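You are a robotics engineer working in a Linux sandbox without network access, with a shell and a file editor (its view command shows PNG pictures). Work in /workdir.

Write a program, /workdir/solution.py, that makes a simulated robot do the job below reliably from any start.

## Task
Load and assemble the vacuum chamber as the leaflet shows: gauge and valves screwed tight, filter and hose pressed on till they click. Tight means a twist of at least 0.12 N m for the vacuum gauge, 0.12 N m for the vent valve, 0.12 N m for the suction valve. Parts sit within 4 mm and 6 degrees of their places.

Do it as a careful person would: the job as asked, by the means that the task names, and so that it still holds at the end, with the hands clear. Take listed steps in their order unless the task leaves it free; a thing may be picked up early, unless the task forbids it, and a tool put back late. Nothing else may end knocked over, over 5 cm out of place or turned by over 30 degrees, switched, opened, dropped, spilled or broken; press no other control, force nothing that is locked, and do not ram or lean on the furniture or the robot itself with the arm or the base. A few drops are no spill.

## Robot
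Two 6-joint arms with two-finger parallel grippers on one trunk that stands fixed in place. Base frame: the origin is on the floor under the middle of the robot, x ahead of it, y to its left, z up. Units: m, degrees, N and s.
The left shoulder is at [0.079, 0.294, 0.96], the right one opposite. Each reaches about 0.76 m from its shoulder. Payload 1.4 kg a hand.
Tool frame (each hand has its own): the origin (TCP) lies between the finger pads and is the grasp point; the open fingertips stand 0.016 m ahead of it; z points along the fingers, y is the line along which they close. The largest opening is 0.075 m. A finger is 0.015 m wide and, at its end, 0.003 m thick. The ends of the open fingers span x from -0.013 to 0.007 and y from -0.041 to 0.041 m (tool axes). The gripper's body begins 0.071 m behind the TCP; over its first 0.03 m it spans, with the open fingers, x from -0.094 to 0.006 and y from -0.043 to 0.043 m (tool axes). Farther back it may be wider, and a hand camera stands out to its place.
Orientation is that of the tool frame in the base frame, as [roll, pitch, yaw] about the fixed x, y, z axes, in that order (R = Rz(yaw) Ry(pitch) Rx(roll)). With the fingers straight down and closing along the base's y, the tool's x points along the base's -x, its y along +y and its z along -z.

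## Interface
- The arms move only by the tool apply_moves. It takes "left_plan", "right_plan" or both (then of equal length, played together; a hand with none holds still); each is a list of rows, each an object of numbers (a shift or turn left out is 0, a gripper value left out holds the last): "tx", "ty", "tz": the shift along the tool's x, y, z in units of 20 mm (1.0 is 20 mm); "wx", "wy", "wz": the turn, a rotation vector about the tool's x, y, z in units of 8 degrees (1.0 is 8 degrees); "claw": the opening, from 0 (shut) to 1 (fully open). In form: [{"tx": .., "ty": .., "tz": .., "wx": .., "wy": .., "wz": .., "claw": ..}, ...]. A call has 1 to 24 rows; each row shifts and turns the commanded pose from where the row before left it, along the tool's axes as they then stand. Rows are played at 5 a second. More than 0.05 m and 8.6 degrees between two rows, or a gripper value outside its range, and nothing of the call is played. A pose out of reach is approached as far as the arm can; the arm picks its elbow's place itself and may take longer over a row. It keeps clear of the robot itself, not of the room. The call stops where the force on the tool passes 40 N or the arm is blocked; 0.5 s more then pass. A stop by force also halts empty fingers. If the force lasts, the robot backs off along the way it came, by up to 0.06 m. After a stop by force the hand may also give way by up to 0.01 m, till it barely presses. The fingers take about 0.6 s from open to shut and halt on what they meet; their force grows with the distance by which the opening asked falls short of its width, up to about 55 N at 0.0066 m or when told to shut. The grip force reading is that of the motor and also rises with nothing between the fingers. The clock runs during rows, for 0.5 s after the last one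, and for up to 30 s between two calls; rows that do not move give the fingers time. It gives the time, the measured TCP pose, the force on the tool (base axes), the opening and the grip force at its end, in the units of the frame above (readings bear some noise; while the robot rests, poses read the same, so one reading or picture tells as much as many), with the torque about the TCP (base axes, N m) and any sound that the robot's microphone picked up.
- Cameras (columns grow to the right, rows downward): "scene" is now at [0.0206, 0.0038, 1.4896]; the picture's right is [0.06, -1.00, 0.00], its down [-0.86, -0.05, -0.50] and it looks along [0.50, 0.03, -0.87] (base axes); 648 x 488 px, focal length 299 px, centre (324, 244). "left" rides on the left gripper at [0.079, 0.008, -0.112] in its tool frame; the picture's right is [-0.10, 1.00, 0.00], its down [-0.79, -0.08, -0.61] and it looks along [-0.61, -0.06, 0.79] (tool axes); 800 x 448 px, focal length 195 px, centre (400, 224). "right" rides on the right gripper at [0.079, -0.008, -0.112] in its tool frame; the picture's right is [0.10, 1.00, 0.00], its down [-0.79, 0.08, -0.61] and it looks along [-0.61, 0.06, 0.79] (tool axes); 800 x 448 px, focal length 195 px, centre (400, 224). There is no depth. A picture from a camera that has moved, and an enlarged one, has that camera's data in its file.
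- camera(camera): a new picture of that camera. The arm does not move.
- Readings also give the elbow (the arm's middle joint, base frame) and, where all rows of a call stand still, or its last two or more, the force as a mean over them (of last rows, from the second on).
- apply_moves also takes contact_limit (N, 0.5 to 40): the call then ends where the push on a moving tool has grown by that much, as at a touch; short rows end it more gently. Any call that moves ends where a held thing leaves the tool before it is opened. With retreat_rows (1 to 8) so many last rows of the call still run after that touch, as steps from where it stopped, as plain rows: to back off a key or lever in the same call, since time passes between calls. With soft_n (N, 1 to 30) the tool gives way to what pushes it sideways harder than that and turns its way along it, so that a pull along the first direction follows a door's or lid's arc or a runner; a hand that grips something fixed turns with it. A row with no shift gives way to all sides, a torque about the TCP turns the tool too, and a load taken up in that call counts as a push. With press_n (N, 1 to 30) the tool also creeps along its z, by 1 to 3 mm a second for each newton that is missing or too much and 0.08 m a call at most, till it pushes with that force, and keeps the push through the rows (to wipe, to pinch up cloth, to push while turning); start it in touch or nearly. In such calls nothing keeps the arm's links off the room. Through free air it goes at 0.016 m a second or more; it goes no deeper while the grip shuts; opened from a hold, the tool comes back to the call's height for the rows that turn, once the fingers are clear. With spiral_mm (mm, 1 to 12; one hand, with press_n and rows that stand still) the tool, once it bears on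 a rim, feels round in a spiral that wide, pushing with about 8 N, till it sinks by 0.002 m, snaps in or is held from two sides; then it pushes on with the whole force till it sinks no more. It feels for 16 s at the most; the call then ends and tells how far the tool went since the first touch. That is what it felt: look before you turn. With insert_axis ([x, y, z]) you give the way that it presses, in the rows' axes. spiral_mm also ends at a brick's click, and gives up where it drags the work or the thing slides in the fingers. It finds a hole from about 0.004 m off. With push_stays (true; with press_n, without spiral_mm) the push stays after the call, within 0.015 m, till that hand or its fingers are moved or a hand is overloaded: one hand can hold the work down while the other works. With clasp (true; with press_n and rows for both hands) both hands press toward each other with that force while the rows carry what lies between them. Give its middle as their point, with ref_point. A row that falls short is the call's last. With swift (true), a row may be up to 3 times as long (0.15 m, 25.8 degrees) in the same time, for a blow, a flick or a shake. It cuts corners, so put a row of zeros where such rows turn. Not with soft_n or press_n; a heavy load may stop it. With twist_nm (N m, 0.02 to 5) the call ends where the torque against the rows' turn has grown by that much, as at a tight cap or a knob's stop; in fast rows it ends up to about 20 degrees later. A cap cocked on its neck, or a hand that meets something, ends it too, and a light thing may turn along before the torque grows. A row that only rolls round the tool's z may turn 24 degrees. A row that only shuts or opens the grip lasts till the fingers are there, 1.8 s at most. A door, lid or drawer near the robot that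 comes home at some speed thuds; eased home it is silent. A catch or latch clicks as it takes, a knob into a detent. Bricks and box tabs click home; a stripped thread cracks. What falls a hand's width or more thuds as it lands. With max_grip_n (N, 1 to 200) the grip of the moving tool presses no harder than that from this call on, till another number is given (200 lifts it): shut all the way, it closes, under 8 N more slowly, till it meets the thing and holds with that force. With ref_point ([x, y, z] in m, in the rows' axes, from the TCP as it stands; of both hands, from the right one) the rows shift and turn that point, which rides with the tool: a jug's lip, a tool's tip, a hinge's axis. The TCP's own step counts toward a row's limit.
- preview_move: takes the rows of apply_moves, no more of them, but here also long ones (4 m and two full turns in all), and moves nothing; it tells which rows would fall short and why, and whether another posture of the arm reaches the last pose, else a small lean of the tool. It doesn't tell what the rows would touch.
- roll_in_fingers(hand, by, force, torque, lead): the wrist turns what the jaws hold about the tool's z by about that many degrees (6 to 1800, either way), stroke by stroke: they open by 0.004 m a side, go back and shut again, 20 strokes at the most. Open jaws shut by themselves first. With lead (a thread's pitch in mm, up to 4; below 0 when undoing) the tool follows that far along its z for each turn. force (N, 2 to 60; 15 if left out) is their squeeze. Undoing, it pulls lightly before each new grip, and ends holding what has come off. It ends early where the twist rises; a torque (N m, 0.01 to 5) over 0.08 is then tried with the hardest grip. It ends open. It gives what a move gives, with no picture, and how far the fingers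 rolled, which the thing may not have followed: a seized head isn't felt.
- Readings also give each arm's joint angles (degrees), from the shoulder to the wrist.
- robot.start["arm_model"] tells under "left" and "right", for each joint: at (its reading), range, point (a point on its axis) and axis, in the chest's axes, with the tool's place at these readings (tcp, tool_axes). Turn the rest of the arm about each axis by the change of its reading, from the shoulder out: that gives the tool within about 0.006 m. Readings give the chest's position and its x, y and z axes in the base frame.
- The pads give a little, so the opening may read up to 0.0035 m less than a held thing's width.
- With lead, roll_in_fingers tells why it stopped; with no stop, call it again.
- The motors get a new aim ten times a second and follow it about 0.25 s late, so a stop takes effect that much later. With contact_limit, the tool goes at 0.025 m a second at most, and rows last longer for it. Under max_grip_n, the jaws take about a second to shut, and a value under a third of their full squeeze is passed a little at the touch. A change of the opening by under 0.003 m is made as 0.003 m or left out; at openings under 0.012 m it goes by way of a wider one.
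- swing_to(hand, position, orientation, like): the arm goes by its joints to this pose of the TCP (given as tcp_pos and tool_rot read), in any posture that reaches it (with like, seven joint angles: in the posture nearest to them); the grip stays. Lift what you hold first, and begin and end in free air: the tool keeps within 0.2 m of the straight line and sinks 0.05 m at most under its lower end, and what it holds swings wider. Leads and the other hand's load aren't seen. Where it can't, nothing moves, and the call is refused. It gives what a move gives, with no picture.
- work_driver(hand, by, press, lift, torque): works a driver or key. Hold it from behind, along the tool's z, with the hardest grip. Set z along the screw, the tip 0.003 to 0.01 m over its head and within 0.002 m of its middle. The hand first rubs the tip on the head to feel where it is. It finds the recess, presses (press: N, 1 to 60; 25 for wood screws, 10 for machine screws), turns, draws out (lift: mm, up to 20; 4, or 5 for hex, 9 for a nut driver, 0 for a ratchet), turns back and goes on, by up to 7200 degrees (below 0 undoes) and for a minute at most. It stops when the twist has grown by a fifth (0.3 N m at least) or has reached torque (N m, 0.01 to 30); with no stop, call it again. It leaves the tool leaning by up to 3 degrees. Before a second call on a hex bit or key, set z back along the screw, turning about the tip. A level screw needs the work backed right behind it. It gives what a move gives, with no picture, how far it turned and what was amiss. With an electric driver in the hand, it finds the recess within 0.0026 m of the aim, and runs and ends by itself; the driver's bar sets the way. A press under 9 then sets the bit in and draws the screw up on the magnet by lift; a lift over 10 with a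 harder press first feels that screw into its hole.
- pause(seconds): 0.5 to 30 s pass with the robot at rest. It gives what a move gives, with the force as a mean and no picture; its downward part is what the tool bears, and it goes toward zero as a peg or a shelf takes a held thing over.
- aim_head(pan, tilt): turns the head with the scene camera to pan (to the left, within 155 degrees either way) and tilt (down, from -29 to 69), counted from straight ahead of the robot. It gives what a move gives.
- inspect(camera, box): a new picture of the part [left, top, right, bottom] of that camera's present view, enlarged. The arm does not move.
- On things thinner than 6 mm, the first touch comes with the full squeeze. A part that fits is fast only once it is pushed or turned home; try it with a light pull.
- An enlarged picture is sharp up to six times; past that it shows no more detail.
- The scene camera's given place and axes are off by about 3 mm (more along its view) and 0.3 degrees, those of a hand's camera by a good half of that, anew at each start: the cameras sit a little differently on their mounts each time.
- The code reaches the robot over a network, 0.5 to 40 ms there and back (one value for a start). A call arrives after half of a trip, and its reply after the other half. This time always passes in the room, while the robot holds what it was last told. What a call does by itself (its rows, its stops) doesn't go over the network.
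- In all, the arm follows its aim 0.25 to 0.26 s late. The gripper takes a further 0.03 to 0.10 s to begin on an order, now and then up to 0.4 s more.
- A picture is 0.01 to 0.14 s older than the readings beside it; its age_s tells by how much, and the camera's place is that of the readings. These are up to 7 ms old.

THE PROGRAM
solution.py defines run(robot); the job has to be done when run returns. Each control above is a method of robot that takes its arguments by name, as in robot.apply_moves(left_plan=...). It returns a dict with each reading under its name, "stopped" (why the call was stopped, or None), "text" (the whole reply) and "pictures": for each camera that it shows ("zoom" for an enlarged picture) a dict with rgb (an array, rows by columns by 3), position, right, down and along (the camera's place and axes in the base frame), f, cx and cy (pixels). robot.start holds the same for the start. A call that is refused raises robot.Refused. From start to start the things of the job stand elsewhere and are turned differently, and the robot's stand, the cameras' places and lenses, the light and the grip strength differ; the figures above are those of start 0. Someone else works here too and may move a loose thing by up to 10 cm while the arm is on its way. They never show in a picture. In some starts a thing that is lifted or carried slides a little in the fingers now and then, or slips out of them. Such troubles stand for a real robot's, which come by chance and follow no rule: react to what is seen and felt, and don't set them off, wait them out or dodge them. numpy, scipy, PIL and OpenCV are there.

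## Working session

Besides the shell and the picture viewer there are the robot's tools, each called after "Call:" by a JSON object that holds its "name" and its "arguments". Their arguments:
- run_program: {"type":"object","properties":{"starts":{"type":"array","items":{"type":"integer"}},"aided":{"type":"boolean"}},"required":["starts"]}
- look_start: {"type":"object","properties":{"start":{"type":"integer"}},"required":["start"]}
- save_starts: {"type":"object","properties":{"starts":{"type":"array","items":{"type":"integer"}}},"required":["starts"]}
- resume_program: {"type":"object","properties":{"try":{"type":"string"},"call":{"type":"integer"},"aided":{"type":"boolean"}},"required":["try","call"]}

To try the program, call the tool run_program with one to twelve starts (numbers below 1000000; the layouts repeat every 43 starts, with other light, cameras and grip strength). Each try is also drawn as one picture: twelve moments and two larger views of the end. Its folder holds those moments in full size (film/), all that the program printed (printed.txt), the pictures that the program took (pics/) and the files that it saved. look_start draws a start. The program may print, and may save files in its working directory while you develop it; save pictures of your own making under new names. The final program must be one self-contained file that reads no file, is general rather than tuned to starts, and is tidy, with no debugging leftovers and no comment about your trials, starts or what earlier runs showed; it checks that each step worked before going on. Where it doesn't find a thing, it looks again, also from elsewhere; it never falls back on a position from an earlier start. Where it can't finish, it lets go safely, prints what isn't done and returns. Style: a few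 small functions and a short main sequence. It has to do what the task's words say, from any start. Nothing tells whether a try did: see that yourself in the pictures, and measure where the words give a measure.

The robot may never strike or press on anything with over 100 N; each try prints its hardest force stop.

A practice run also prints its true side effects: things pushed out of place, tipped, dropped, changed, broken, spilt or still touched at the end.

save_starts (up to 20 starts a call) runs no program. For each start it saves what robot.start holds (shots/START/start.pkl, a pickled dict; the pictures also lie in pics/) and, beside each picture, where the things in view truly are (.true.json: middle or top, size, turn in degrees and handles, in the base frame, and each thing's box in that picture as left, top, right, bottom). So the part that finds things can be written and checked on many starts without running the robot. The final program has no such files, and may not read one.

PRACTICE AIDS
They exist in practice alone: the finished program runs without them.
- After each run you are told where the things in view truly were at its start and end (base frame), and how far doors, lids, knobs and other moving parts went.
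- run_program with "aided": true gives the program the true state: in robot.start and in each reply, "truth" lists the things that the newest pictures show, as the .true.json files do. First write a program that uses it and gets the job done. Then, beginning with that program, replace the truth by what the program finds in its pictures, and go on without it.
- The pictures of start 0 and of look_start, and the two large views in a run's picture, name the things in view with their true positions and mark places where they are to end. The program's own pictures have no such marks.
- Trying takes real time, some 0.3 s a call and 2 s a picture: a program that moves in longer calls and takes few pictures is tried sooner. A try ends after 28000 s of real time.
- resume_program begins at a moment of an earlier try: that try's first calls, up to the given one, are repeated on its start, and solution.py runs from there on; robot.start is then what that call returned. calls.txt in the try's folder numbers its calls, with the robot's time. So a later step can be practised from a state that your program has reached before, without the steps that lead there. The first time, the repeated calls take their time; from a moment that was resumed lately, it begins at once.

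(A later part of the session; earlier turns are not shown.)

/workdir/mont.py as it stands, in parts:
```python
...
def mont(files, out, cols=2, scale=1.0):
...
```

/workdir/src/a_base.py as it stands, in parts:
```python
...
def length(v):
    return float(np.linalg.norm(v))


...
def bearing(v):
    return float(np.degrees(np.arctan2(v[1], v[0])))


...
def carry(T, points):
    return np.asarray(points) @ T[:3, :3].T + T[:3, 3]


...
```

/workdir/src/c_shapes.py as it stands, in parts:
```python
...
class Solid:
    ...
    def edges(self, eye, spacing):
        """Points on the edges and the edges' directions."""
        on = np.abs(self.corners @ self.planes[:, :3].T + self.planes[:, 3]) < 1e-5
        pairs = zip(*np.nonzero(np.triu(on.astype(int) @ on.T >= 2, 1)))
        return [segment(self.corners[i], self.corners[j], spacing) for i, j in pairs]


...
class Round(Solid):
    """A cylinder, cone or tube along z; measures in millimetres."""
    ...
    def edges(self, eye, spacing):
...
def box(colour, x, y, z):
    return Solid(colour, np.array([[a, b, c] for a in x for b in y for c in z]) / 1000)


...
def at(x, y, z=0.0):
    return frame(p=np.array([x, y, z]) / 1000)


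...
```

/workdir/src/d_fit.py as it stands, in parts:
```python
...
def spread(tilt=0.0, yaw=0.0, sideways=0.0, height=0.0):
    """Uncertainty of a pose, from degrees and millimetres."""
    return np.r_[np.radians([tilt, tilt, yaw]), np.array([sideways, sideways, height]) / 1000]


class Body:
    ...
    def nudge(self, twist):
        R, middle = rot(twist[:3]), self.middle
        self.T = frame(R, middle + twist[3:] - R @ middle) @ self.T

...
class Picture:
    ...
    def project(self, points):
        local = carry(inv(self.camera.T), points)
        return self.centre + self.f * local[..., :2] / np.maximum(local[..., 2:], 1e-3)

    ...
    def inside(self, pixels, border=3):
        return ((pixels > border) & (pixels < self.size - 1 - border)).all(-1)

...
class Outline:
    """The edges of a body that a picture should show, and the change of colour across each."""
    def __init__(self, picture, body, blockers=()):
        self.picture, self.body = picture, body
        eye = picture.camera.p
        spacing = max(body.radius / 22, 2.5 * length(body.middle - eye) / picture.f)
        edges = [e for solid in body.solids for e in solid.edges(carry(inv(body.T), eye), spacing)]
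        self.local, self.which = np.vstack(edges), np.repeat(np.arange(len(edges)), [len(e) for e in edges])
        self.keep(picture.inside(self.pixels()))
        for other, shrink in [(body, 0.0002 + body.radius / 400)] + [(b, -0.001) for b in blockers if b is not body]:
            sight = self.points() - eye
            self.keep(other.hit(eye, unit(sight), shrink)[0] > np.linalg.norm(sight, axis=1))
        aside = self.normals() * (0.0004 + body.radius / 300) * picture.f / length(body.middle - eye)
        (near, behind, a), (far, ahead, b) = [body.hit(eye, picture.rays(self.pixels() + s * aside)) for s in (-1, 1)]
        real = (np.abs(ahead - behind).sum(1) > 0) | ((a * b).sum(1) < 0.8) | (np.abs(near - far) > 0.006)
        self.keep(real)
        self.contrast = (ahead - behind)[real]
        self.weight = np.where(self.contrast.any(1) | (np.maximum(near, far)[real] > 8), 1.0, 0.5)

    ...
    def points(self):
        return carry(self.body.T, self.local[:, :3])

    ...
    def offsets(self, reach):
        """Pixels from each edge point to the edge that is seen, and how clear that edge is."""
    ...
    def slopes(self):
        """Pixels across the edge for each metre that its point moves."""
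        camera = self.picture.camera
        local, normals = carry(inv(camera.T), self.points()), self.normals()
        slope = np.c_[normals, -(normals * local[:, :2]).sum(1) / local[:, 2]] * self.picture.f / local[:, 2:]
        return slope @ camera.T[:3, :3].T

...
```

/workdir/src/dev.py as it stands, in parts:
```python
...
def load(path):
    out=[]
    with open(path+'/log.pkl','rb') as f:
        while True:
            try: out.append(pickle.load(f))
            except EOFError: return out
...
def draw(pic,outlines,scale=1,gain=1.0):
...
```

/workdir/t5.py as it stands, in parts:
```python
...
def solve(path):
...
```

View /workdir/v/a.png

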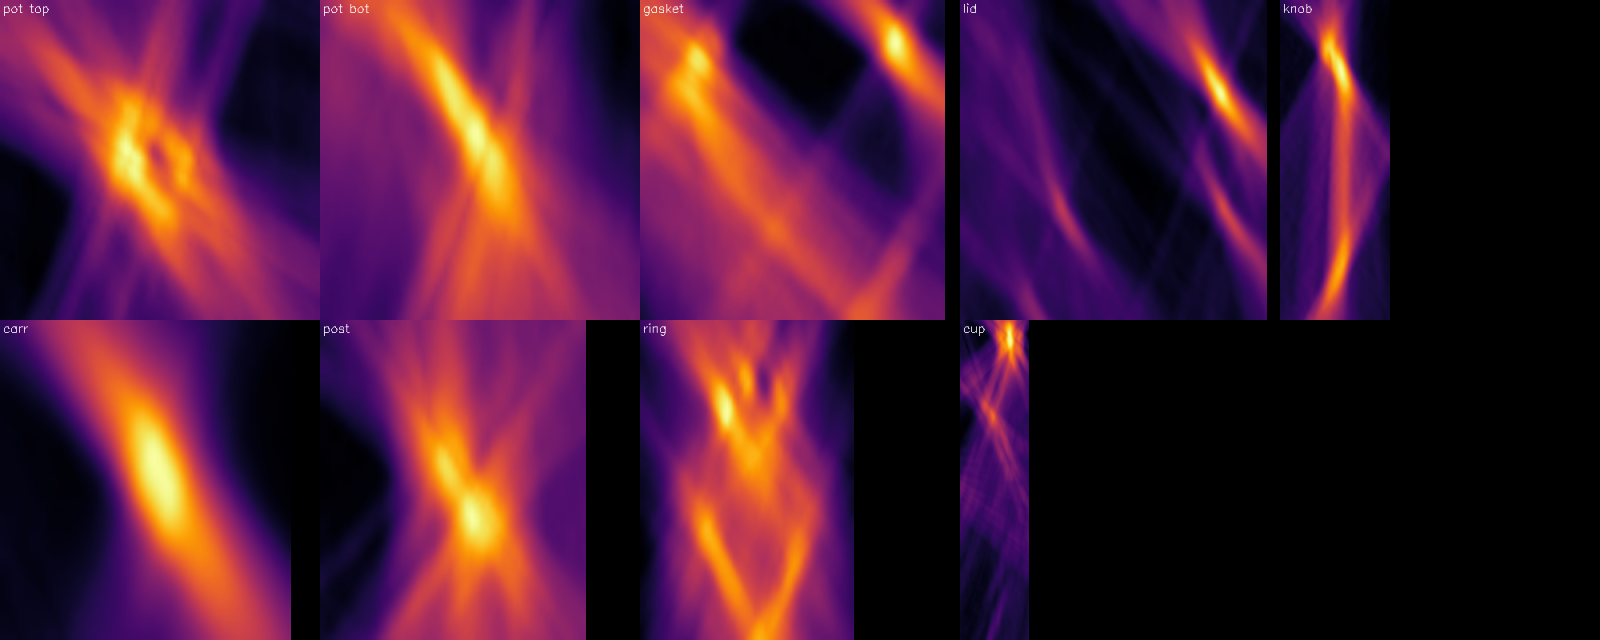

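```bash
cd /workdir; sed -i 's/self.local, self.which = np.vstack(edges), np.repeat(np.arange(len(edges)), \[len(e) for e in edges\])/self.local = np.vstack(edges); self.which = np.arange(len(self.local)); self.spacing = spacing/' src/d_fit.py
cat > refine.py <<'EOF'
"""joint refinement of shape parameters, bodies and cameras"""
from t6 import *
def refine(sets,build,par,iters=5,reach=(5,4,3,3,2),prior=3.0):
    names=list(par)
    for it in range(iters):
        S=build(**par); SD=[build(**{**par,n:par[n]+0.002}) for n in names]
        Hs=np.eye(len(names))/prior**2; gs=np.zeros(len(names)); back=[]
        for B,V in sets:
            for b in B:
                if b.name in S: b.solids=S[b.name]
            movers=list({id(b):b for b in [*B,*(v.camera for v in V)] if b.doubt.any()}.values()); col={id(b):6*i for i,b in enumerate(movers)}
            n=6*len(movers); d=np.concatenate([b.doubt for b in movers]); H=np.zeros((n+len(names),)*2); g=np.zeros(len(H)); H[:n,:n]=np.eye(n)
            for v in V:
                for b in B:
                    if not v.inside(v.project(b.middle),-v.f*b.radius/length(b.middle-v.camera.p)): continue
                    o=Outline(v,b,[*v.blk,*B])
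                    if len(o.local)<5: continue
                    r=reach[min(it,len(reach)-1)]; off,cl=o.offsets(r); sl=o.slopes(); X=o.points(); J=np.zeros((len(X),len(H)))
                    for m,s in ((b,1),(v.camera,-1)):
                        if id(m) in col: J[:,col[id(m)]:col[id(m)]+6]=s*np.c_[np.cross(X-m.middle,sl),sl]*m.doubt
                    if b.name in S:
                        eye=carry(inv(b.T),v.camera.p); base=np.vstack([e for s in b.solids for e in s.edges(eye,o.spacing)])
                        for k,sd in enumerate(SD):
                            if all(np.array_equal(x.corners,y.corners) and getattr(x,'wall',0)==getattr(y,'wall',0) for x,y in zip(sd[b.name],b.solids)): continue
                            e=np.vstack([e for s in sd[b.name] for e in s.edges(eye,o.spacing)])
                            if len(e)==len(base): J[:,n+k]=((((e-base)[o.which,:3]/0.002).clip(-0.003,0.003)@b.T[:3,:3].T)*sl).sum(1)
                    w=o.weight*cl/(1+(2.5*off/r)**2)**2/(0.7*r)**2
                    H+=J.T@(J*w[:,None]); g+=J.T@(w*off)
            Hi=np.linalg.inv(H[:n,:n]); Hs+=H[n:,n:]-H[n:,:n]@Hi@H[:n,n:]; gs+=g[n:]-H[n:,:n]@Hi@g[:n]; back.append((movers,Hi,H[:n,n:],g[:n],d))
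        st=np.linalg.solve(Hs,gs)
        for movers,Hi,C,g,d in back:
            for b,t in zip(movers,((Hi@(g-C@st))*d).reshape(-1,6)): b.nudge(t)
        for n_,s in zip(names,st): par[n_]+=float(np.clip(s,-1.5,1.5))
    sd=np.sqrt(np.diag(np.linalg.inv(Hs)))
    print(' '.join(f'{n}={par[n]:.2f}({s:.2f})' for n,s in zip(names,sd)))
    return par
EOF
cat > t7.py <<'EOF'
from refine import *
def build(pb,pfl,cz,cpr,rx,ro,ri,rz,cr0,cr1,cro,cri,clz,clr,gi,gz,gs,l0,l1,kr,kz,kr1,py,px,py2,dr,dz,sz,s1,s2,s3,hz):
    ports={'black':(0,py,s1),'blue':(-px,py2,s2),'red':(px,py2,s3)}
    return {'chamber pot':[Round('steel',2,pfl,79.9),Round('steel',pfl,84.7,80,bore=pb),Round('white',84.7,85,80,bore=pb)],
     'cup carrier':[Round('green',0.5,cz,75),Round('green',cz,64.5,cpr)]+[Round('green',cz,rz,ro,bore=ri,place=at(x,0)) for x in (-rx,rx)],
     'silicone cup':[Round('grey',0,57.7,cr0,cr1,bore=cr0-1.3),Round('white',57.7,58,cro,bore=cri),Round('purple',clz-1,clz,clr)],
     'rim gasket':[Round('red',0,gz,86.5,bore=gs),Round('red',gz,15,86.5,bore=gi)],
     'chamber lid':[Round('glass',l0,l1,86),Round('black',l1,kz,kr),Round('black',kz,41,kr,kr1)]+[s for c,(x,y,r) in ports.items() for s in (Round(c,l1,dz,dr,place=at(x,y)),Round('brass',dz,sz,r,place=at(x,y)))],
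     'fittings holder':[box('wood',(-135,135),(-30,30),(0,hz))]}
par=dict(pb=77.7,pfl=5,cz=3,cpr=7.8,rx=42,ro=23,ri=20.5,rz=14,cr0=17.5,cr1=21,cro=21.7,cri=20,clz=42,clr=18.6,gi=73.5,gz=11.5,gs=81,l0=5.8,l1=15,kr=12.8,kz=38,kr1=11.2,py=54,px=47,py2=-27,dr=14,dz=18,sz=26,s1=3.5,s2=5.5,s3=4.5,hz=16)
sets=[pickle.load(open(f'/tmp/008_start{s}.pkl','rb')) for s in (4,29)]
for B,V in sets:
    for b in B: b.doubt=spread(0,2,1,0)
    for v in V:
        if v.cam=='scene': v.camera.doubt=spread(0.3,0.3,3,5)
par=refine(sets,build,par,7,(8,6,5,4,3,3,2))
ims=[]
for s,(B,V) in zip((4,29),sets):
    pickle.dump((B,V),open(f'/tmp/008_start{s}.pkl','wb'))
    print([(b.name[-4:],(b.p*1000).round(1)[:2].tolist(),round(bearing(b.T[:3,0]),1)) for b in B])
B,V=sets[0]
for n,k in (('chamber lid',2),('chamber lid',4),('cup carrier',2),('hose coupler',3)):
    v=[v for v in V if v.tag==n][k]; ims.append(draw(v,[Outline(v,b,[*v.blk,*B]) for b in B],gain=1.3))
mont(ims,'v/a.png',2,1)
EOF
time python3 t7.py
```

```text
pb=77.08(0.02) pfl=6.82(0.11) cz=3.81(0.06) cpr=7.69(0.05) rx=42.00(0.05) ro=22.34(0.05) ri=20.17(0.04) rz=13.29(0.10) cr0=17.96(0.06) cr1=22.09(0.03) cro=23.28(0.02) cri=20.83(0.02) clz=40.45(0.53) clr=19.91(0.37) gi=73.71(0.04) gz=10.54(0.09) gs=82.07(0.08) l0=6.45(0.19) l1=16.81(0.07) kr=12.16(0.04) kz=39.32(0.13) kr1=11.24(0.08) py=56.16(0.06) px=48.78(0.04) py2=-28.19(0.04) dr=14.78(0.03) dz=20.50(0.09) sz=27.62(0.12) s1=3.62(0.06) s2=5.46(0.05) s3=4.49(0.06) hz=14.47(0.06)
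[(' pot', [382.0, 69.5], -90.0), ('rier', [328.9, 264.1], -79.3), (' cup', [278.5, 427.8], -133.0), (' cup', [253.7, 38.4], 107.0), ('sket', [524.5, 311.3], -89.0), (' lid', [361.8, -164.8], -92.8), ('lder', [508.0, -175.8], -87.7)]
[(' pot', [443.6, 24.1], -87.0), ('rier', [315.9, 253.9], -164.8), (' cup', [276.3, 114.6], -96.0), (' cup', [258.6, -82.4], -93.0), ('sket', [519.5, 240.1], -90.0), (' lid', [291.3, -283.0], 67.0), ('lder', [552.8, -214.2], -88.2)]
real	0m38.614s
user	1m10.848s
sys	0m1.656s
```

View /workdir/v/a.png

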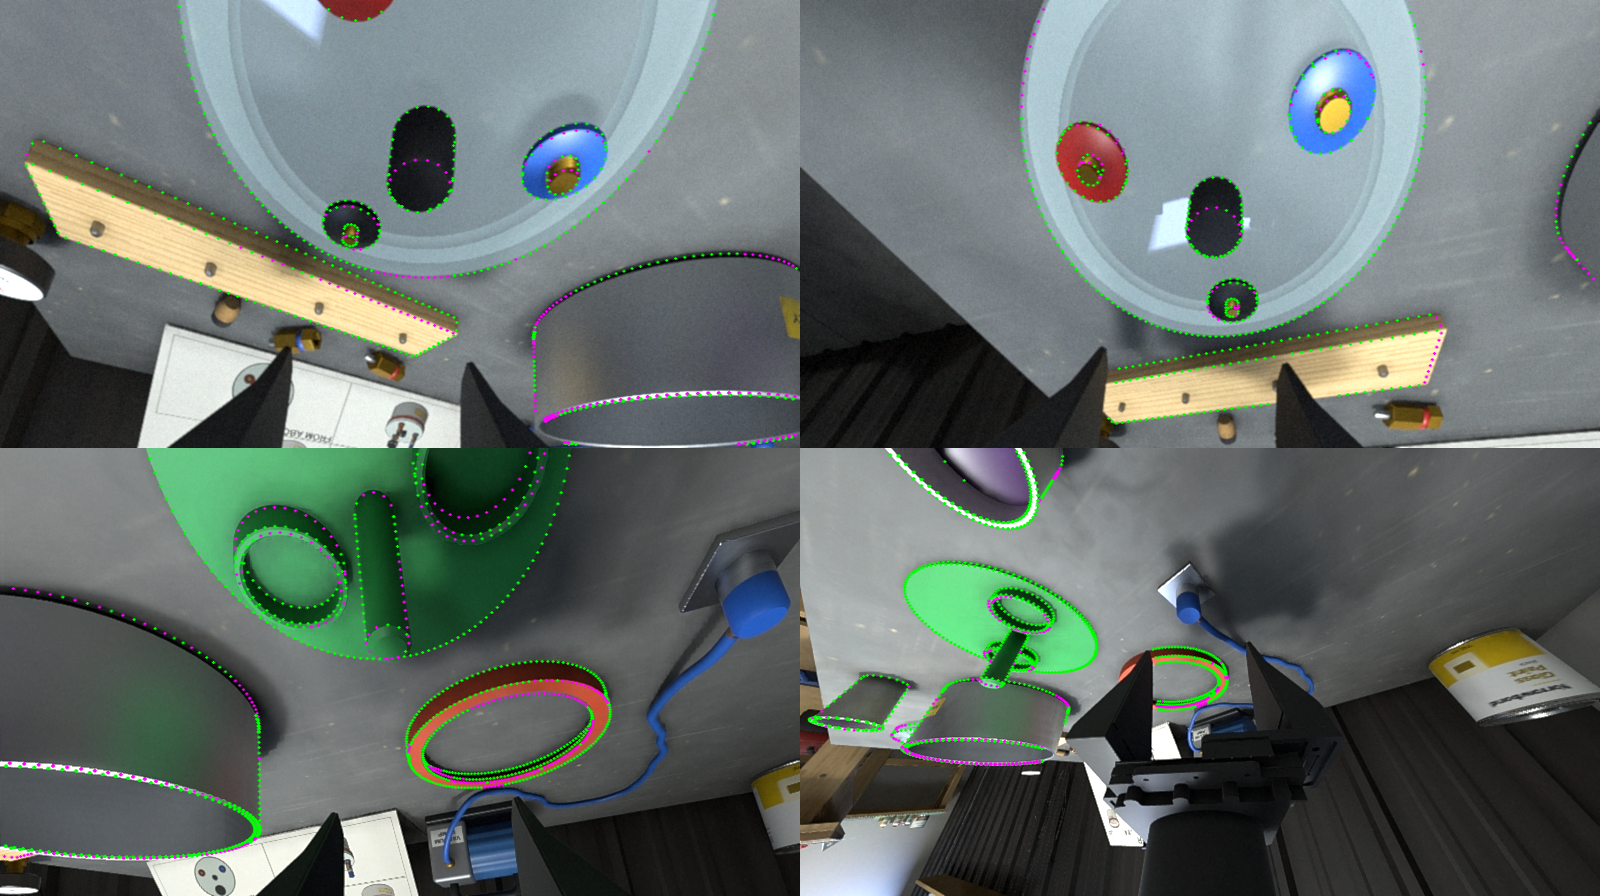

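```bash
cd /workdir; ls; ls src runs v | head -120; wc -l src/*.py; cat src/a_base.py src/b_motion.py
```

```text
mont.py
pics
refine.py
runs
shots
solution.py
src
start0
t1.py
t2.py
t3.py
t4.py
t5.py
t6.py
t7.py
v
runs:
001_start0
003_start6
005_start0
006_start0
006_start23
006_start4
007_start4
008_start29
008_start4

src:
__pycache__
a_base.py
b_motion.py
c_shapes.py
d_fit.py
dev.py
e_parts.py

v:
a.png
b.png
  148 src/a_base.py
   72 src/b_motion.py
  100 src/c_shapes.py
  161 src/d_fit.py
   51 src/dev.py
   11 src/e_parts.py
  543 total
"""Loads and assembles the vacuum chamber as its leaflet shows."""
import cv2
import numpy as np
from scipy import ndimage
from scipy.optimize import least_squares
from scipy.spatial.transform import Rotation

UP = np.array([0.0, 0.0, 1.0])
SIDE = {'left': 1.0, 'right': -1.0}


class Trouble(Exception):
    """A step did not work."""


# ---------------------------------------------------------------- geometry

def unit(v):
    v = np.asarray(v, float)
    return v / (np.linalg.norm(v, axis=-1, keepdims=True) + 1e-12)


def length(v):
    return float(np.linalg.norm(v))


def flat(v):
    return np.array([v[0], v[1], 0.0])


def heading(degrees):
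    return np.array([np.cos(np.radians(degrees)), np.sin(np.radians(degrees)), 0.0])


def bearing(v):
    return float(np.degrees(np.arctan2(v[1], v[0])))


def wrap(degrees, period=360.0):
    return (degrees + period / 2) % period - period / 2


def angle(a, b):
    return float(np.degrees(np.arccos(np.clip(unit(a) @ unit(b), -1, 1))))


def rot(vector):
    return cv2.Rodrigues(np.array(vector, float))[0]


def turn(axis, degrees):
    return rot(unit(axis) * np.radians(degrees))


def rotvec(R):
    return Rotation.from_matrix(R).as_rotvec()


def align(a, b):
    """The shortest turn that takes direction a to direction b."""
    axis = np.cross(unit(a), unit(b))
    return turn(axis if length(axis) > 1e-9 else np.cross(a, [0.6, 0.8, 0.1]), angle(a, b))


def frame(R=None, p=(0, 0, 0)):
    T = np.eye(4)
    T[:3, :3] = np.eye(3) if R is None else R
    T[:3, 3] = p
    return T


def inv(T):
    return frame(T[:3, :3].T, -T[:3, :3].T @ T[:3, 3])


def carry(T, points):
    return np.asarray(points) @ T[:3, :3].T + T[:3, 3]


def shifted(T, by):
    return frame(T[:3, :3], T[:3, 3] + by)


def blend(A, B, t):
    return frame(A[:3, :3] @ rot(t * rotvec(A[:3, :3].T @ B[:3, :3])), A[:3, 3] + t * (B[:3, 3] - A[:3, 3]))


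def gap(A, B):
    """Distance (m) and angle (degrees) between two poses."""
    return length(A[:3, 3] - B[:3, 3]), np.degrees(length(rotvec(A[:3, :3].T @ B[:3, :3])))


def tool_down(p, yaw=0.0, pitch=0.0):
    """Fingers down; at yaw 0 the hand camera is toward the robot, and pitch lowers it."""
    return frame(turn(UP, yaw) @ turn([0, 1, 0], 180 - pitch), p)


# ---------------------------------------------------------------- kinematics

JOINT_AXES = np.array([[0, 0, 1], [0, 1, 0], [0, 1, 0], [0, 1, 0], [-1, 0, 0], [0, 0, -1]], float)
JOINT_POINTS = np.array([[0, 0, -0.0409], [0.02, 0, 0], [0.02, 0, 0.264], [0.265, 0, 0.324],
                         [0.265, 0, 0.25], [0.265, 0, 0.2147]])
JOINT_ZERO = np.array([0, 0, 90, 90, 90, 0.0])
JOINT_RANGE = np.array([[-148, 148], [-88, 118], [2, 175], [-88, 88], [2, 178], [-118, 118.0]])
WRIST_IN_TOOL = np.array([-0.044, 0.0, -0.1663])


def shoulder(hand):
    return np.array([0.06, 0.3 * SIDE[hand], 0.96])


def mirrored(hand, q):
    """Joint angles as the right arm counts them."""
    return np.array([-q[0], q[1], q[2], q[3], 180 - q[4], -q[5]]) if hand == 'left' else np.array(q, float)


def chain(hand, q):
    """Tool pose, joint points and joint axes at the angles q (counted as for the right arm)."""
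    T, points, axes = frame(p=shoulder(hand)), [], []
    for axis, point, value in zip(JOINT_AXES, JOINT_POINTS, q - JOINT_ZERO):
        points.append(carry(T, point))
        axes.append(T[:3, :3] @ axis)
        R = turn(axis, value)
        T = T @ frame(R, point - R @ point)
    return T @ tool_down([0.221, 0, 0.0837]), np.array(points), np.array(axes)


def solve_arm(hand, T):
    """Joint angles for a tool pose, or None if it is too far."""
    wrist = carry(T, WRIST_IN_TOOL) - shoulder(hand)
    swing = bearing(wrist)
    R = turn(UP, -swing) @ T[:3, :3]
    z = R[:, 2]
    pitch = np.arctan2(-z[0], -z[2])
    side = -np.degrees(np.arcsin(np.clip(z[1], -1, 1)))
    rest = (turn([0, 1, 0], np.degrees(pitch)) @ turn([-1, 0, 0], side)).T @ R @ turn([0, 1, 0], 180)
    x, h = np.hypot(*wrist[:2]) - 0.02 + 0.074 * np.sin(pitch), wrist[2] + 0.074 * np.cos(pitch)
    upper, fore, reach = 0.264, np.hypot(0.245, 0.06), np.hypot(x, h)
    if not abs(upper - fore) + 0.01 < reach < upper + fore - 0.002:
        return None
    lift = np.degrees(np.arctan2(x, h) - np.arccos((upper ** 2 + reach ** 2 - fore ** 2) / (2 * upper * reach)))
    elbow = np.degrees(np.arccos((reach ** 2 - upper ** 2 - fore ** 2) / (2 * upper * fore)) + np.arctan2(0.06, 0.245))
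    return np.array([swing, lift, elbow, np.degrees(pitch) - lift - elbow + 180, 90 + side, -bearing(rest[:, 0])])


def joint_room(q):
    """Degrees that the tightest joint has left."""
    return -99.0 if q is None else float(np.minimum(q - JOINT_RANGE[:, 0], JOINT_RANGE[:, 1] - q).min())
from a_base import *


# ---------------------------------------------------------------- motion

class Arm:
    """One arm: its readings, and the pose it has been told to take."""

    def __init__(self, robot, hand):
        self.robot, self.hand = robot, hand
        self.note(robot.start)
        self.aim = self.read

    def note(self, reply):
        get = lambda name: reply[f'{self.hand}_{name}']
        self.read = frame(Rotation.from_euler('xyz', get('tool_rot'), degrees=True).as_matrix(), get('tcp_pos'))
        self.q = mirrored(self.hand, np.delete(get('joint angles'), 2))
        self.width, self.force = get('width'), np.array(get('wrist_force'))
        self.reply = reply

    def rows(self, poses, claw=None):
        rows, last = [], self.aim
        for T in poses:
            step = inv(last) @ T
            values = np.r_[step[:3, 3] / 0.02, np.degrees(rotvec(step[:3, :3])) / 8]
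            rows.append(dict(zip(('tx', 'ty', 'tz', 'wx', 'wy', 'wz'), values.round(5).tolist())))
            if claw is not None:
                rows[-1]['claw'] = float(np.clip(claw / 0.075, 0, 1))
            last = T
        return rows

    def play(self, poses, claw=None, **options):
        """Takes the aim through these poses; tells why it was stopped, if it was."""
        for k in range(0, len(poses), 24):
            self.note(self.robot.apply_moves(**{self.hand + '_plan': self.rows(poses[k:k + 24], claw)}, **options))
            stopped = self.reply['stopped'] or ('out of reach' if 'out of reach' in self.reply['text'] else None)
            if stopped or 'press_n' in options or 'soft_n' in options:
                self.aim = self.read
                return stopped
            self.aim = poses[k:k + 24][-1]

    def straight(self, goal, step=0.04, claw=None, **options):
        distance, degrees = gap(self.aim, goal)
        n = max(1, int(np.ceil(max(distance / step, degrees / 8))))
        return self.play([blend(self.aim, goal, t) for t in np.arange(1, n + 1) / n], claw, **options)

    def by_joints(self, *stations, claw=None):
        return self.play(joint_path(self.hand, [solve_arm(self.hand, self.aim), *stations]), claw)


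def joint_path(hand, stations, step=0.045):
    """Tool poses, a row apart, on the way through these joint angles."""
    poses = []
    for a, b in zip(stations, stations[1:]):
        n = 1
        while True:
            part = [chain(hand, a + t * (b - a))[0] for t in np.arange(n + 1) / n]
            excess = max(max(d / step, w / 8.2) for d, w in map(gap, part, part[1:]))
            if excess <= 1:
                break
            n = max(n + 1, int(n * excess))
        poses += part[1:]
    return poses


def raised(hand, T, height):
    """Joint angles for the pose T moved up, with the fingers leaning outward as far as that needs."""
    outward = np.cross(unit(flat(T[:3, 3] - shoulder(hand))), UP)
    for lean in range(0, 60, 3):
        q = solve_arm(hand, frame(turn(outward, lean) @ T[:3, :3], T[:3, 3] + height * UP))
        if joint_room(q) > 1.5:
            return q
```

```bash
cd /workdir; cat src/c_shapes.py src/d_fit.py src/e_parts.py src/dev.py
```

```text
from b_motion import *
from scipy.spatial import ConvexHull


# ---------------------------------------------------------------- shapes

# Log brightness, red against green and yellow against blue, as Picture measures them.
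COLOURS = {'grey': (0, 0, 0), 'steel': (0, 0, 0), 'black': (-0.6, 0, 0), 'white': (0.6, 0, 0), 'glass': (0.25, -0.1, -0.05),
           'brass': (0, 0.4, 1.2), 'tan': (0.2, 0.35, 0.6), 'wood': (0.45, 0.25, 0.5), 'red': (0, 1.4, 0.5),
           'blue': (0, -0.6, -1.2), 'green': (0, -1.1, 0.2), 'purple': (0, 0.5, -0.7)}


def ring_points(radius, z, n, phase=0.0):
    a = np.radians(phase) + np.arange(n) * 2 * np.pi / n
    return np.c_[radius * np.cos(a), radius * np.sin(a), np.full(n, z)]


def planes(corners):
    return np.unique(ConvexHull(corners).equations.round(7), axis=0).astype(np.float32)


class Solid:
    """A convex piece of one colour, with its corners in metres."""

    def __init__(self, colour, corners):
        self.colour, self.corners = np.array(COLOURS[colour], float), np.array(corners, float)
        self.planes, self.bore = planes(self.corners), None

    def edges(self, eye, spacing):
        """Points on the edges and the edges' directions."""
        on = np.abs(self.corners @ self.planes[:, :3].T + self.planes[:, 3]) < 1e-5
        pairs = zip(*np.nonzero(np.triu(on.astype(int) @ on.T >= 2, 1)))
        return [segment(self.corners[i], self.corners[j], spacing) for i, j in pairs]


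def segment(a, b, spacing):
    n = max(1, int(length(b - a) / spacing))
    return np.c_[a + np.outer((np.arange(n) + 0.5) / n, b - a), np.tile(unit(b - a), (n, 1))]


class Round(Solid):
    """A cylinder, cone or tube along z; measures in millimetres."""

    def __init__(self, colour, z0, z1, r0, r1=None, bore=0.0, place=np.eye(4)):
        self.ends = np.array([[z0, r0], [z1, r1 or r0]]) / 1000
        self.place, self.wall, n = place, (r0 - bore) / 1000, 48 if r0 > 40 else 20
        hull = lambda less: carry(place, np.vstack([ring_points((r - less) * (1 + 3.3 / n ** 2), z, n) for z, r in self.ends]))
        super().__init__(colour, hull(0))
        self.bore = planes(hull(self.wall)) if bore else None
        if bore:
            self.bore = self.bore[np.abs(self.bore[:, :3] @ place[:3, 2]) < 0.99]

    def edges(self, eye, spacing):
        found = []
        for z, r in [*self.ends, *(self.ends - [0, self.wall] if self.bore is not None else [])]:
            n = max(12, int(2 * np.pi * r / spacing))
            found.append(np.c_[ring_points(r, z, n), ring_points(1, 0, n, 90)])
        (z0, r0), (z1, r1) = self.ends
        eye = carry(inv(self.place), eye)
        cosine = (r0 + (r1 - r0) * (eye[2] - z0) / (z1 - z0)) / (np.hypot(*eye[:2]) + 1e-9)
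        for side in (-1, 1) if abs(cosine) < 1 else ():
            out = heading(bearing(eye) + side * np.degrees(np.arccos(cosine)))
            found.append(segment(out * r0 + UP * z0, out * r1 + UP * z1, spacing))
        return [np.c_[carry(self.place, e[:, :3]), e[:, 3:] @ self.place[:3, :3].T] for e in found]


def box(colour, x, y, z):
    return Solid(colour, np.array([[a, b, c] for a in x for b in y for c in z]) / 1000)


def hexagon(colour, z0, z1, flats, phase=0.0):
    return Solid(colour, np.vstack([ring_points(flats / 3 ** 0.5, z, 6, phase) for z in (z0, z1)]) / 1000)


def at(x, y, z=0.0):
    return frame(p=np.array([x, y, z]) / 1000)


def span(faces, eye, rays, shrink):
    """Where rays enter and leave a convex piece, and through which faces."""
    toward = rays @ faces[:, :3].T
    t = -(faces[:, :3] @ eye + faces[:, 3] + np.float32(shrink)) / np.where(toward == 0, np.float32(1e-12), toward)
    enter, leave = np.where(toward < 0, t, -9), np.where(toward >= 0, t, 9)
    return enter.max(1), leave.min(1), enter.argmax(1), leave.argmin(1)


def cast(solids, eye, rays, shrink=0.0):
    """Distance, colour and surface normal of what each ray from the eye meets first."""
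    eye, rays = eye.astype(np.float32), rays.astype(np.float32)
    depth, colour, normal = np.full(len(rays), 9.0), np.zeros((len(rays), 3)), np.zeros((len(rays), 3))
    for solid in solids:
        t, out, face, _ = span(solid.planes, eye, rays, shrink)
        facing = solid.planes[face, :3]
        if solid.bore is not None:
            a, b, _, face = span(solid.bore, eye, rays, -shrink)
            hollow = (a < t) & (t < b)
            t, facing = np.where(hollow, b, t), np.where(hollow[:, None], -solid.bore[face, :3], facing)
        first = (t > 0) & (t < out) & (t < depth)
        depth[first], colour[first], normal[first] = t[first], solid.colour, facing[first]
    return depth, colour, normal
from c_shapes import *


# ---------------------------------------------------------------- pictures and fitting

def spread(tilt=0.0, yaw=0.0, sideways=0.0, height=0.0):
    """Uncertainty of a pose, from degrees and millimetres."""
    return np.r_[np.radians([tilt, tilt, yaw]), np.array([sideways, sideways, height]) / 1000]


class Body:
    """Something with a pose: a part with its solids, or a camera."""

    def __init__(self, T, solids=(), doubt=spread(), name=''):
        self.T, self.solids, self.doubt, self.name = T, solids, doubt, name
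        self.pivot = np.zeros(3)
        if solids:
            corners = np.vstack([s.corners for s in solids])
            self.pivot = (corners.min(0) + corners.max(0)) / 2
            self.radius = np.linalg.norm(corners - self.pivot, axis=1).max()

    @property
    def p(self):
        return self.T[:3, 3]

    @property
    def axis(self):
        return self.T[:3, 2]

    @property
    def middle(self):
        return carry(self.T, self.pivot)

    def nudge(self, twist):
        R, middle = rot(twist[:3]), self.middle
        self.T = frame(R, middle + twist[3:] - R @ middle) @ self.T

    def hit(self, eye, rays, shrink=0.0):
        return cast(self.solids, carry(inv(self.T), eye), rays @ self.T[:3, :3], shrink)


class Picture:
    def __init__(self, data, camera=None):
        axes = Rotation.from_matrix(np.c_[data['right'], data['down'], data['along']]).as_matrix()
        self.camera = camera or Body(frame(axes, data['position']))
        self.f, self.centre, self.rgb = data['f'], np.array([data['cx'], data['cy']]) - 0.5, data['rgb']
        self.size = np.array(self.rgb.shape[1::-1])
        rgb = cv2.GaussianBlur(self.rgb.astype(np.float32), (0, 0), 0.7)
        r, g, b = cv2.split(rgb)
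        level = rgb.mean(2) + 15
        self.maps = cv2.merge([np.log(level), (r - g) / level, ((r + g) / 2 - b) / level])

    def project(self, points):
        local = carry(inv(self.camera.T), points)
        return self.centre + self.f * local[..., :2] / np.maximum(local[..., 2:], 1e-3)

    def rays(self, pixels):
        pixels = np.asarray(pixels, float)
        return unit(np.concatenate([(pixels - self.centre) / self.f, np.ones_like(pixels[..., :1])], -1) @ self.camera.T[:3, :3].T)

    def on_level(self, pixels, z):
        rays = self.rays(pixels)
        return self.camera.p + rays * (z - self.camera.p[2]) / np.minimum(rays[..., 2:], -1e-3)

    def inside(self, pixels, border=3):
        return ((pixels > border) & (pixels < self.size - 1 - border)).all(-1)

    def sample(self, pixels):
        return cv2.remap(self.maps, pixels.astype(np.float32), None, cv2.INTER_LINEAR, borderMode=cv2.BORDER_REPLICATE)


class Outline:
    """The edges of a body that a picture should show, and the change of colour across each."""

    def __init__(self, picture, body, blockers=()):
        self.picture, self.body = picture, body
        eye = picture.camera.p
        spacing = max(body.radius / 22, 2.5 * length(body.middle - eye) / picture.f)
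        edges = [e for solid in body.solids for e in solid.edges(carry(inv(body.T), eye), spacing)]
        self.local = np.vstack(edges); self.which = np.arange(len(self.local)); self.spacing = spacing
        self.keep(picture.inside(self.pixels()))
        for other, shrink in [(body, 0.0002 + body.radius / 400)] + [(b, -0.001) for b in blockers if b is not body]:
            sight = self.points() - eye
            self.keep(other.hit(eye, unit(sight), shrink)[0] > np.linalg.norm(sight, axis=1))
        aside = self.normals() * (0.0004 + body.radius / 300) * picture.f / length(body.middle - eye)
        (near, behind, a), (far, ahead, b) = [body.hit(eye, picture.rays(self.pixels() + s * aside)) for s in (-1, 1)]
        real = (np.abs(ahead - behind).sum(1) > 0) | ((a * b).sum(1) < 0.8) | (np.abs(near - far) > 0.006)
        self.keep(real)
        self.contrast = (ahead - behind)[real]
        self.weight = np.where(self.contrast.any(1) | (np.maximum(near, far)[real] > 8), 1.0, 0.5)

    def keep(self, mask):
        self.local, self.which = self.local[mask], self.which[mask]

    def points(self):
        return carry(self.body.T, self.local[:, :3])

    def pixels(self):
        return self.picture.project(self.points())

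    def normals(self):
        along = unit(self.picture.project(carry(self.body.T, self.local[:, :3] + 1e-4 * self.local[:, 3:])) - self.pixels())
        return along[:, ::-1] * [1, -1]

    def response(self, reach):
        """How much each place across each edge, up to reach pixels away, looks like that edge."""
        normals, steps = self.normals(), np.arange(-reach - 1, reach + 2)
        strip = self.pixels()[:, None] + normals[:, None] * steps[:, None]
        along = (normals[:, ::-1] * [1, -1])[:, None]
        colours = sum(self.picture.sample(strip + k * along) for k in (-1.5, 0, 1.5)) / 3
        change = colours[:, 2:] - colours[:, :-2]
        size = np.linalg.norm(change, axis=2)
        wanted = np.maximum((change * unit(self.contrast)[:, None]).sum(2), 0)
        return np.where(self.contrast.any(1)[:, None], 0.2 * size + 0.8 * wanted, 0.7 * size)

    def offsets(self, reach):
        """Pixels from each edge point to the edge that is seen, and how clear that edge is."""
        response = self.response(reach + 1)
        mid, before, after = response[:, 1:-1], response[:, :-2], response[:, 2:]
        steps = np.arange(-reach, reach + 1)
        clear = mid ** 2 / (mid ** 2 + 0.12 ** 2) * (mid >= before) * (mid > after)
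        best = np.arange(len(mid)), (clear * mid ** 0.3 * np.exp(-(steps / reach) ** 2)).argmax(1)
        bend = np.minimum(before[best] + after[best] - 2 * mid[best], -1e-6)
        return steps[best[1]] + np.clip((before[best] - after[best]) / (2 * bend), -0.5, 0.5), clear[best]

    def slopes(self):
        """Pixels across the edge for each metre that its point moves."""
        camera = self.picture.camera
        local, normals = carry(inv(camera.T), self.points()), self.normals()
        slope = np.c_[normals, -(normals * local[:, :2]).sum(1) / local[:, 2]] * self.picture.f / local[:, 2:]
        return slope @ camera.T[:3, :3].T

    def agreement(self):
        """The share of the edges that is seen where it should be."""
        if len(self.local) < 8:
            return 0.0
        offset, clear = self.offsets(3)
        return float((self.weight * clear * np.exp(-(offset / 1.8) ** 2)).sum() / self.weight.sum())


def fit(pictures, bodies, blockers=(), reaches=(8, 4, 2)):
    """Moves the bodies and cameras, each within its doubt, till the outlines lie on the pictures' edges."""
    movers = list({id(b): b for b in [*bodies, *(p.camera for p in pictures)] if b.doubt.any()}.values())
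    doubt = np.concatenate([b.doubt for b in movers])
    moved = np.zeros(len(doubt))
    for reach in reaches:
        outlines = [Outline(p, b, [*blockers, *bodies]) for p in pictures for b in bodies]
        outlines = [o for o in outlines if len(o.local)]
        for _ in range(4):
            H, g = np.eye(len(doubt)), -moved
            for o in outlines:
                (offset, clear), slope, points = o.offsets(reach), o.slopes(), o.points()
                J = np.hstack([np.c_[np.cross(points - b.middle, slope), slope] * ((b is o.body) - (b is o.picture.camera))
                               for b in movers]) * doubt
                w = o.weight * clear / (1 + (2.5 * offset / reach) ** 2) ** 2 / (0.7 * reach) ** 2
                H, g = H + J.T @ (J * w[:, None]), g + J.T @ (w * offset)
            step = np.linalg.solve(H, g)
            moved += step
            for b, twist in zip(movers, (step * doubt).reshape(-1, 6)):
                b.nudge(twist)
    return outlines
from d_fit import *

TABLE = 0.74
POT = [Round('steel', 0, 3, 80), Round('steel', 3, 84.5, 80, bore=78), Round('white', 84.5, 85, 80, bore=78)]
CARRIER = [Round('green', 0, 3, 75), Round('green', 3, 68, 7)] + [Round('green', 3, 12, 23, bore=20, place=at(x, 0)) for x in (-42, 42)]
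CUP = [Round('grey', 0, 57, 17, 21, bore=16), Round('white', 57, 58, 21.5, bore=20), Round('purple', 1, 40, 16, 18.8)]
GASKET = [Round('red', 0, 15, 86.5, bore=74)]
PORTS = {'black': (0, 52), 'blue': (-45, -26), 'red': (45, -26)}
LID = [Round('glass', 5, 15, 86), Round('black', 15, 41, 12)] + [s for c, xy in PORTS.items() for s in
      (Round(c, 15, 18, 14, place=at(*xy)), Round('brass', 18, 26, 4, place=at(*xy)))]
HOLDER = [box('wood', (-135, 135), (-30, 30), (0, 16))]
"""development helpers: logging proxy"""
import pickle, time, numpy as np
np.set_printoptions(precision=4,suppress=True,linewidth=170)
class Log:
    def __init__(self, robot):
        self._r=robot; self.start=robot.start; self.Refused=robot.Refused; self.n=0; self.npic=0
        self.f=open('log.pkl','wb'); self.tag=''
        self._dump('start',{},robot.start)
    def _dump(self,name,k,r):
        c={a:b for a,b in r.items() if a!='pictures'}
        c['pictures']={a:{x:y for x,y in b.items() if x!='rgb'} for a,b in r.get('pictures',{}).items()}
        pickle.dump(dict(n=self.n,call=name,args=k,reply=c,npic=self.npic,tag=self.tag,real=time.time()),self.f); self.f.flush()
    def __getattr__(self,name):
        fn=getattr(self._r,name)
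        def call(**k):
            r=fn(**k); self.n+=1
            if r.get('pictures'): self.npic+=1
            self._dump(name,k,r); return r
        return call
def load(path):
    out=[]
    with open(path+'/log.pkl','rb') as f:
        while True:
            try: out.append(pickle.load(f))
            except EOFError: return out
def pics(path):
    import cv2,glob
    files=sorted(glob.glob(path+'/pics/*.png'),key=lambda f:int(f.split('/')[-1].split('_')[0])); out=[]; last=None
    byk={}
    for f in files: byk.setdefault(f.split('_')[-1][:-4],[]).append(f)
    L=load(path)
    need={}
    for e in L:
        for c in e['reply']['pictures']: need[c]=need.get(c,0)+1
    for c in byk: byk[c]=byk[c][max(0,len(byk[c])-need.get(c,0)):]
    for e in L:
        if 'left_tcp_pos' in e['reply']: last=e['reply']
        for c,p in e['reply']['pictures'].items():
            if not byk.get(c): continue
            f=byk[c].pop(0)
            out.append(dict(p,rgb=cv2.imread(f)[:,:,::-1].copy(),n=e['n'],tag=e['tag'],cam=e['args'].get('camera',c),kind=c,state=last,file=f,truth=e['reply'].get('truth')))
    return out
def draw(pic,outlines,scale=1,gain=1.0):
    import cv2
    im=cv2.convertScaleAbs(cv2.resize(pic.rgb[:,:,::-1],None,fx=scale,fy=scale,interpolation=cv2.INTER_CUBIC),alpha=gain)
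    for o in outlines:
        if o.picture is not pic or not len(o.local): continue
        off,cl=o.offsets(3)
        for (u,v),f,c in zip((o.pixels()+0.5)*scale-0.5,off,cl):
            cv2.circle(im,(int(u*16),int(v*16)),14,(0,255,0) if abs(f)<1.3 and c>0.3 else (255,0,255),-1,cv2.LINE_AA,4)
    return im
```

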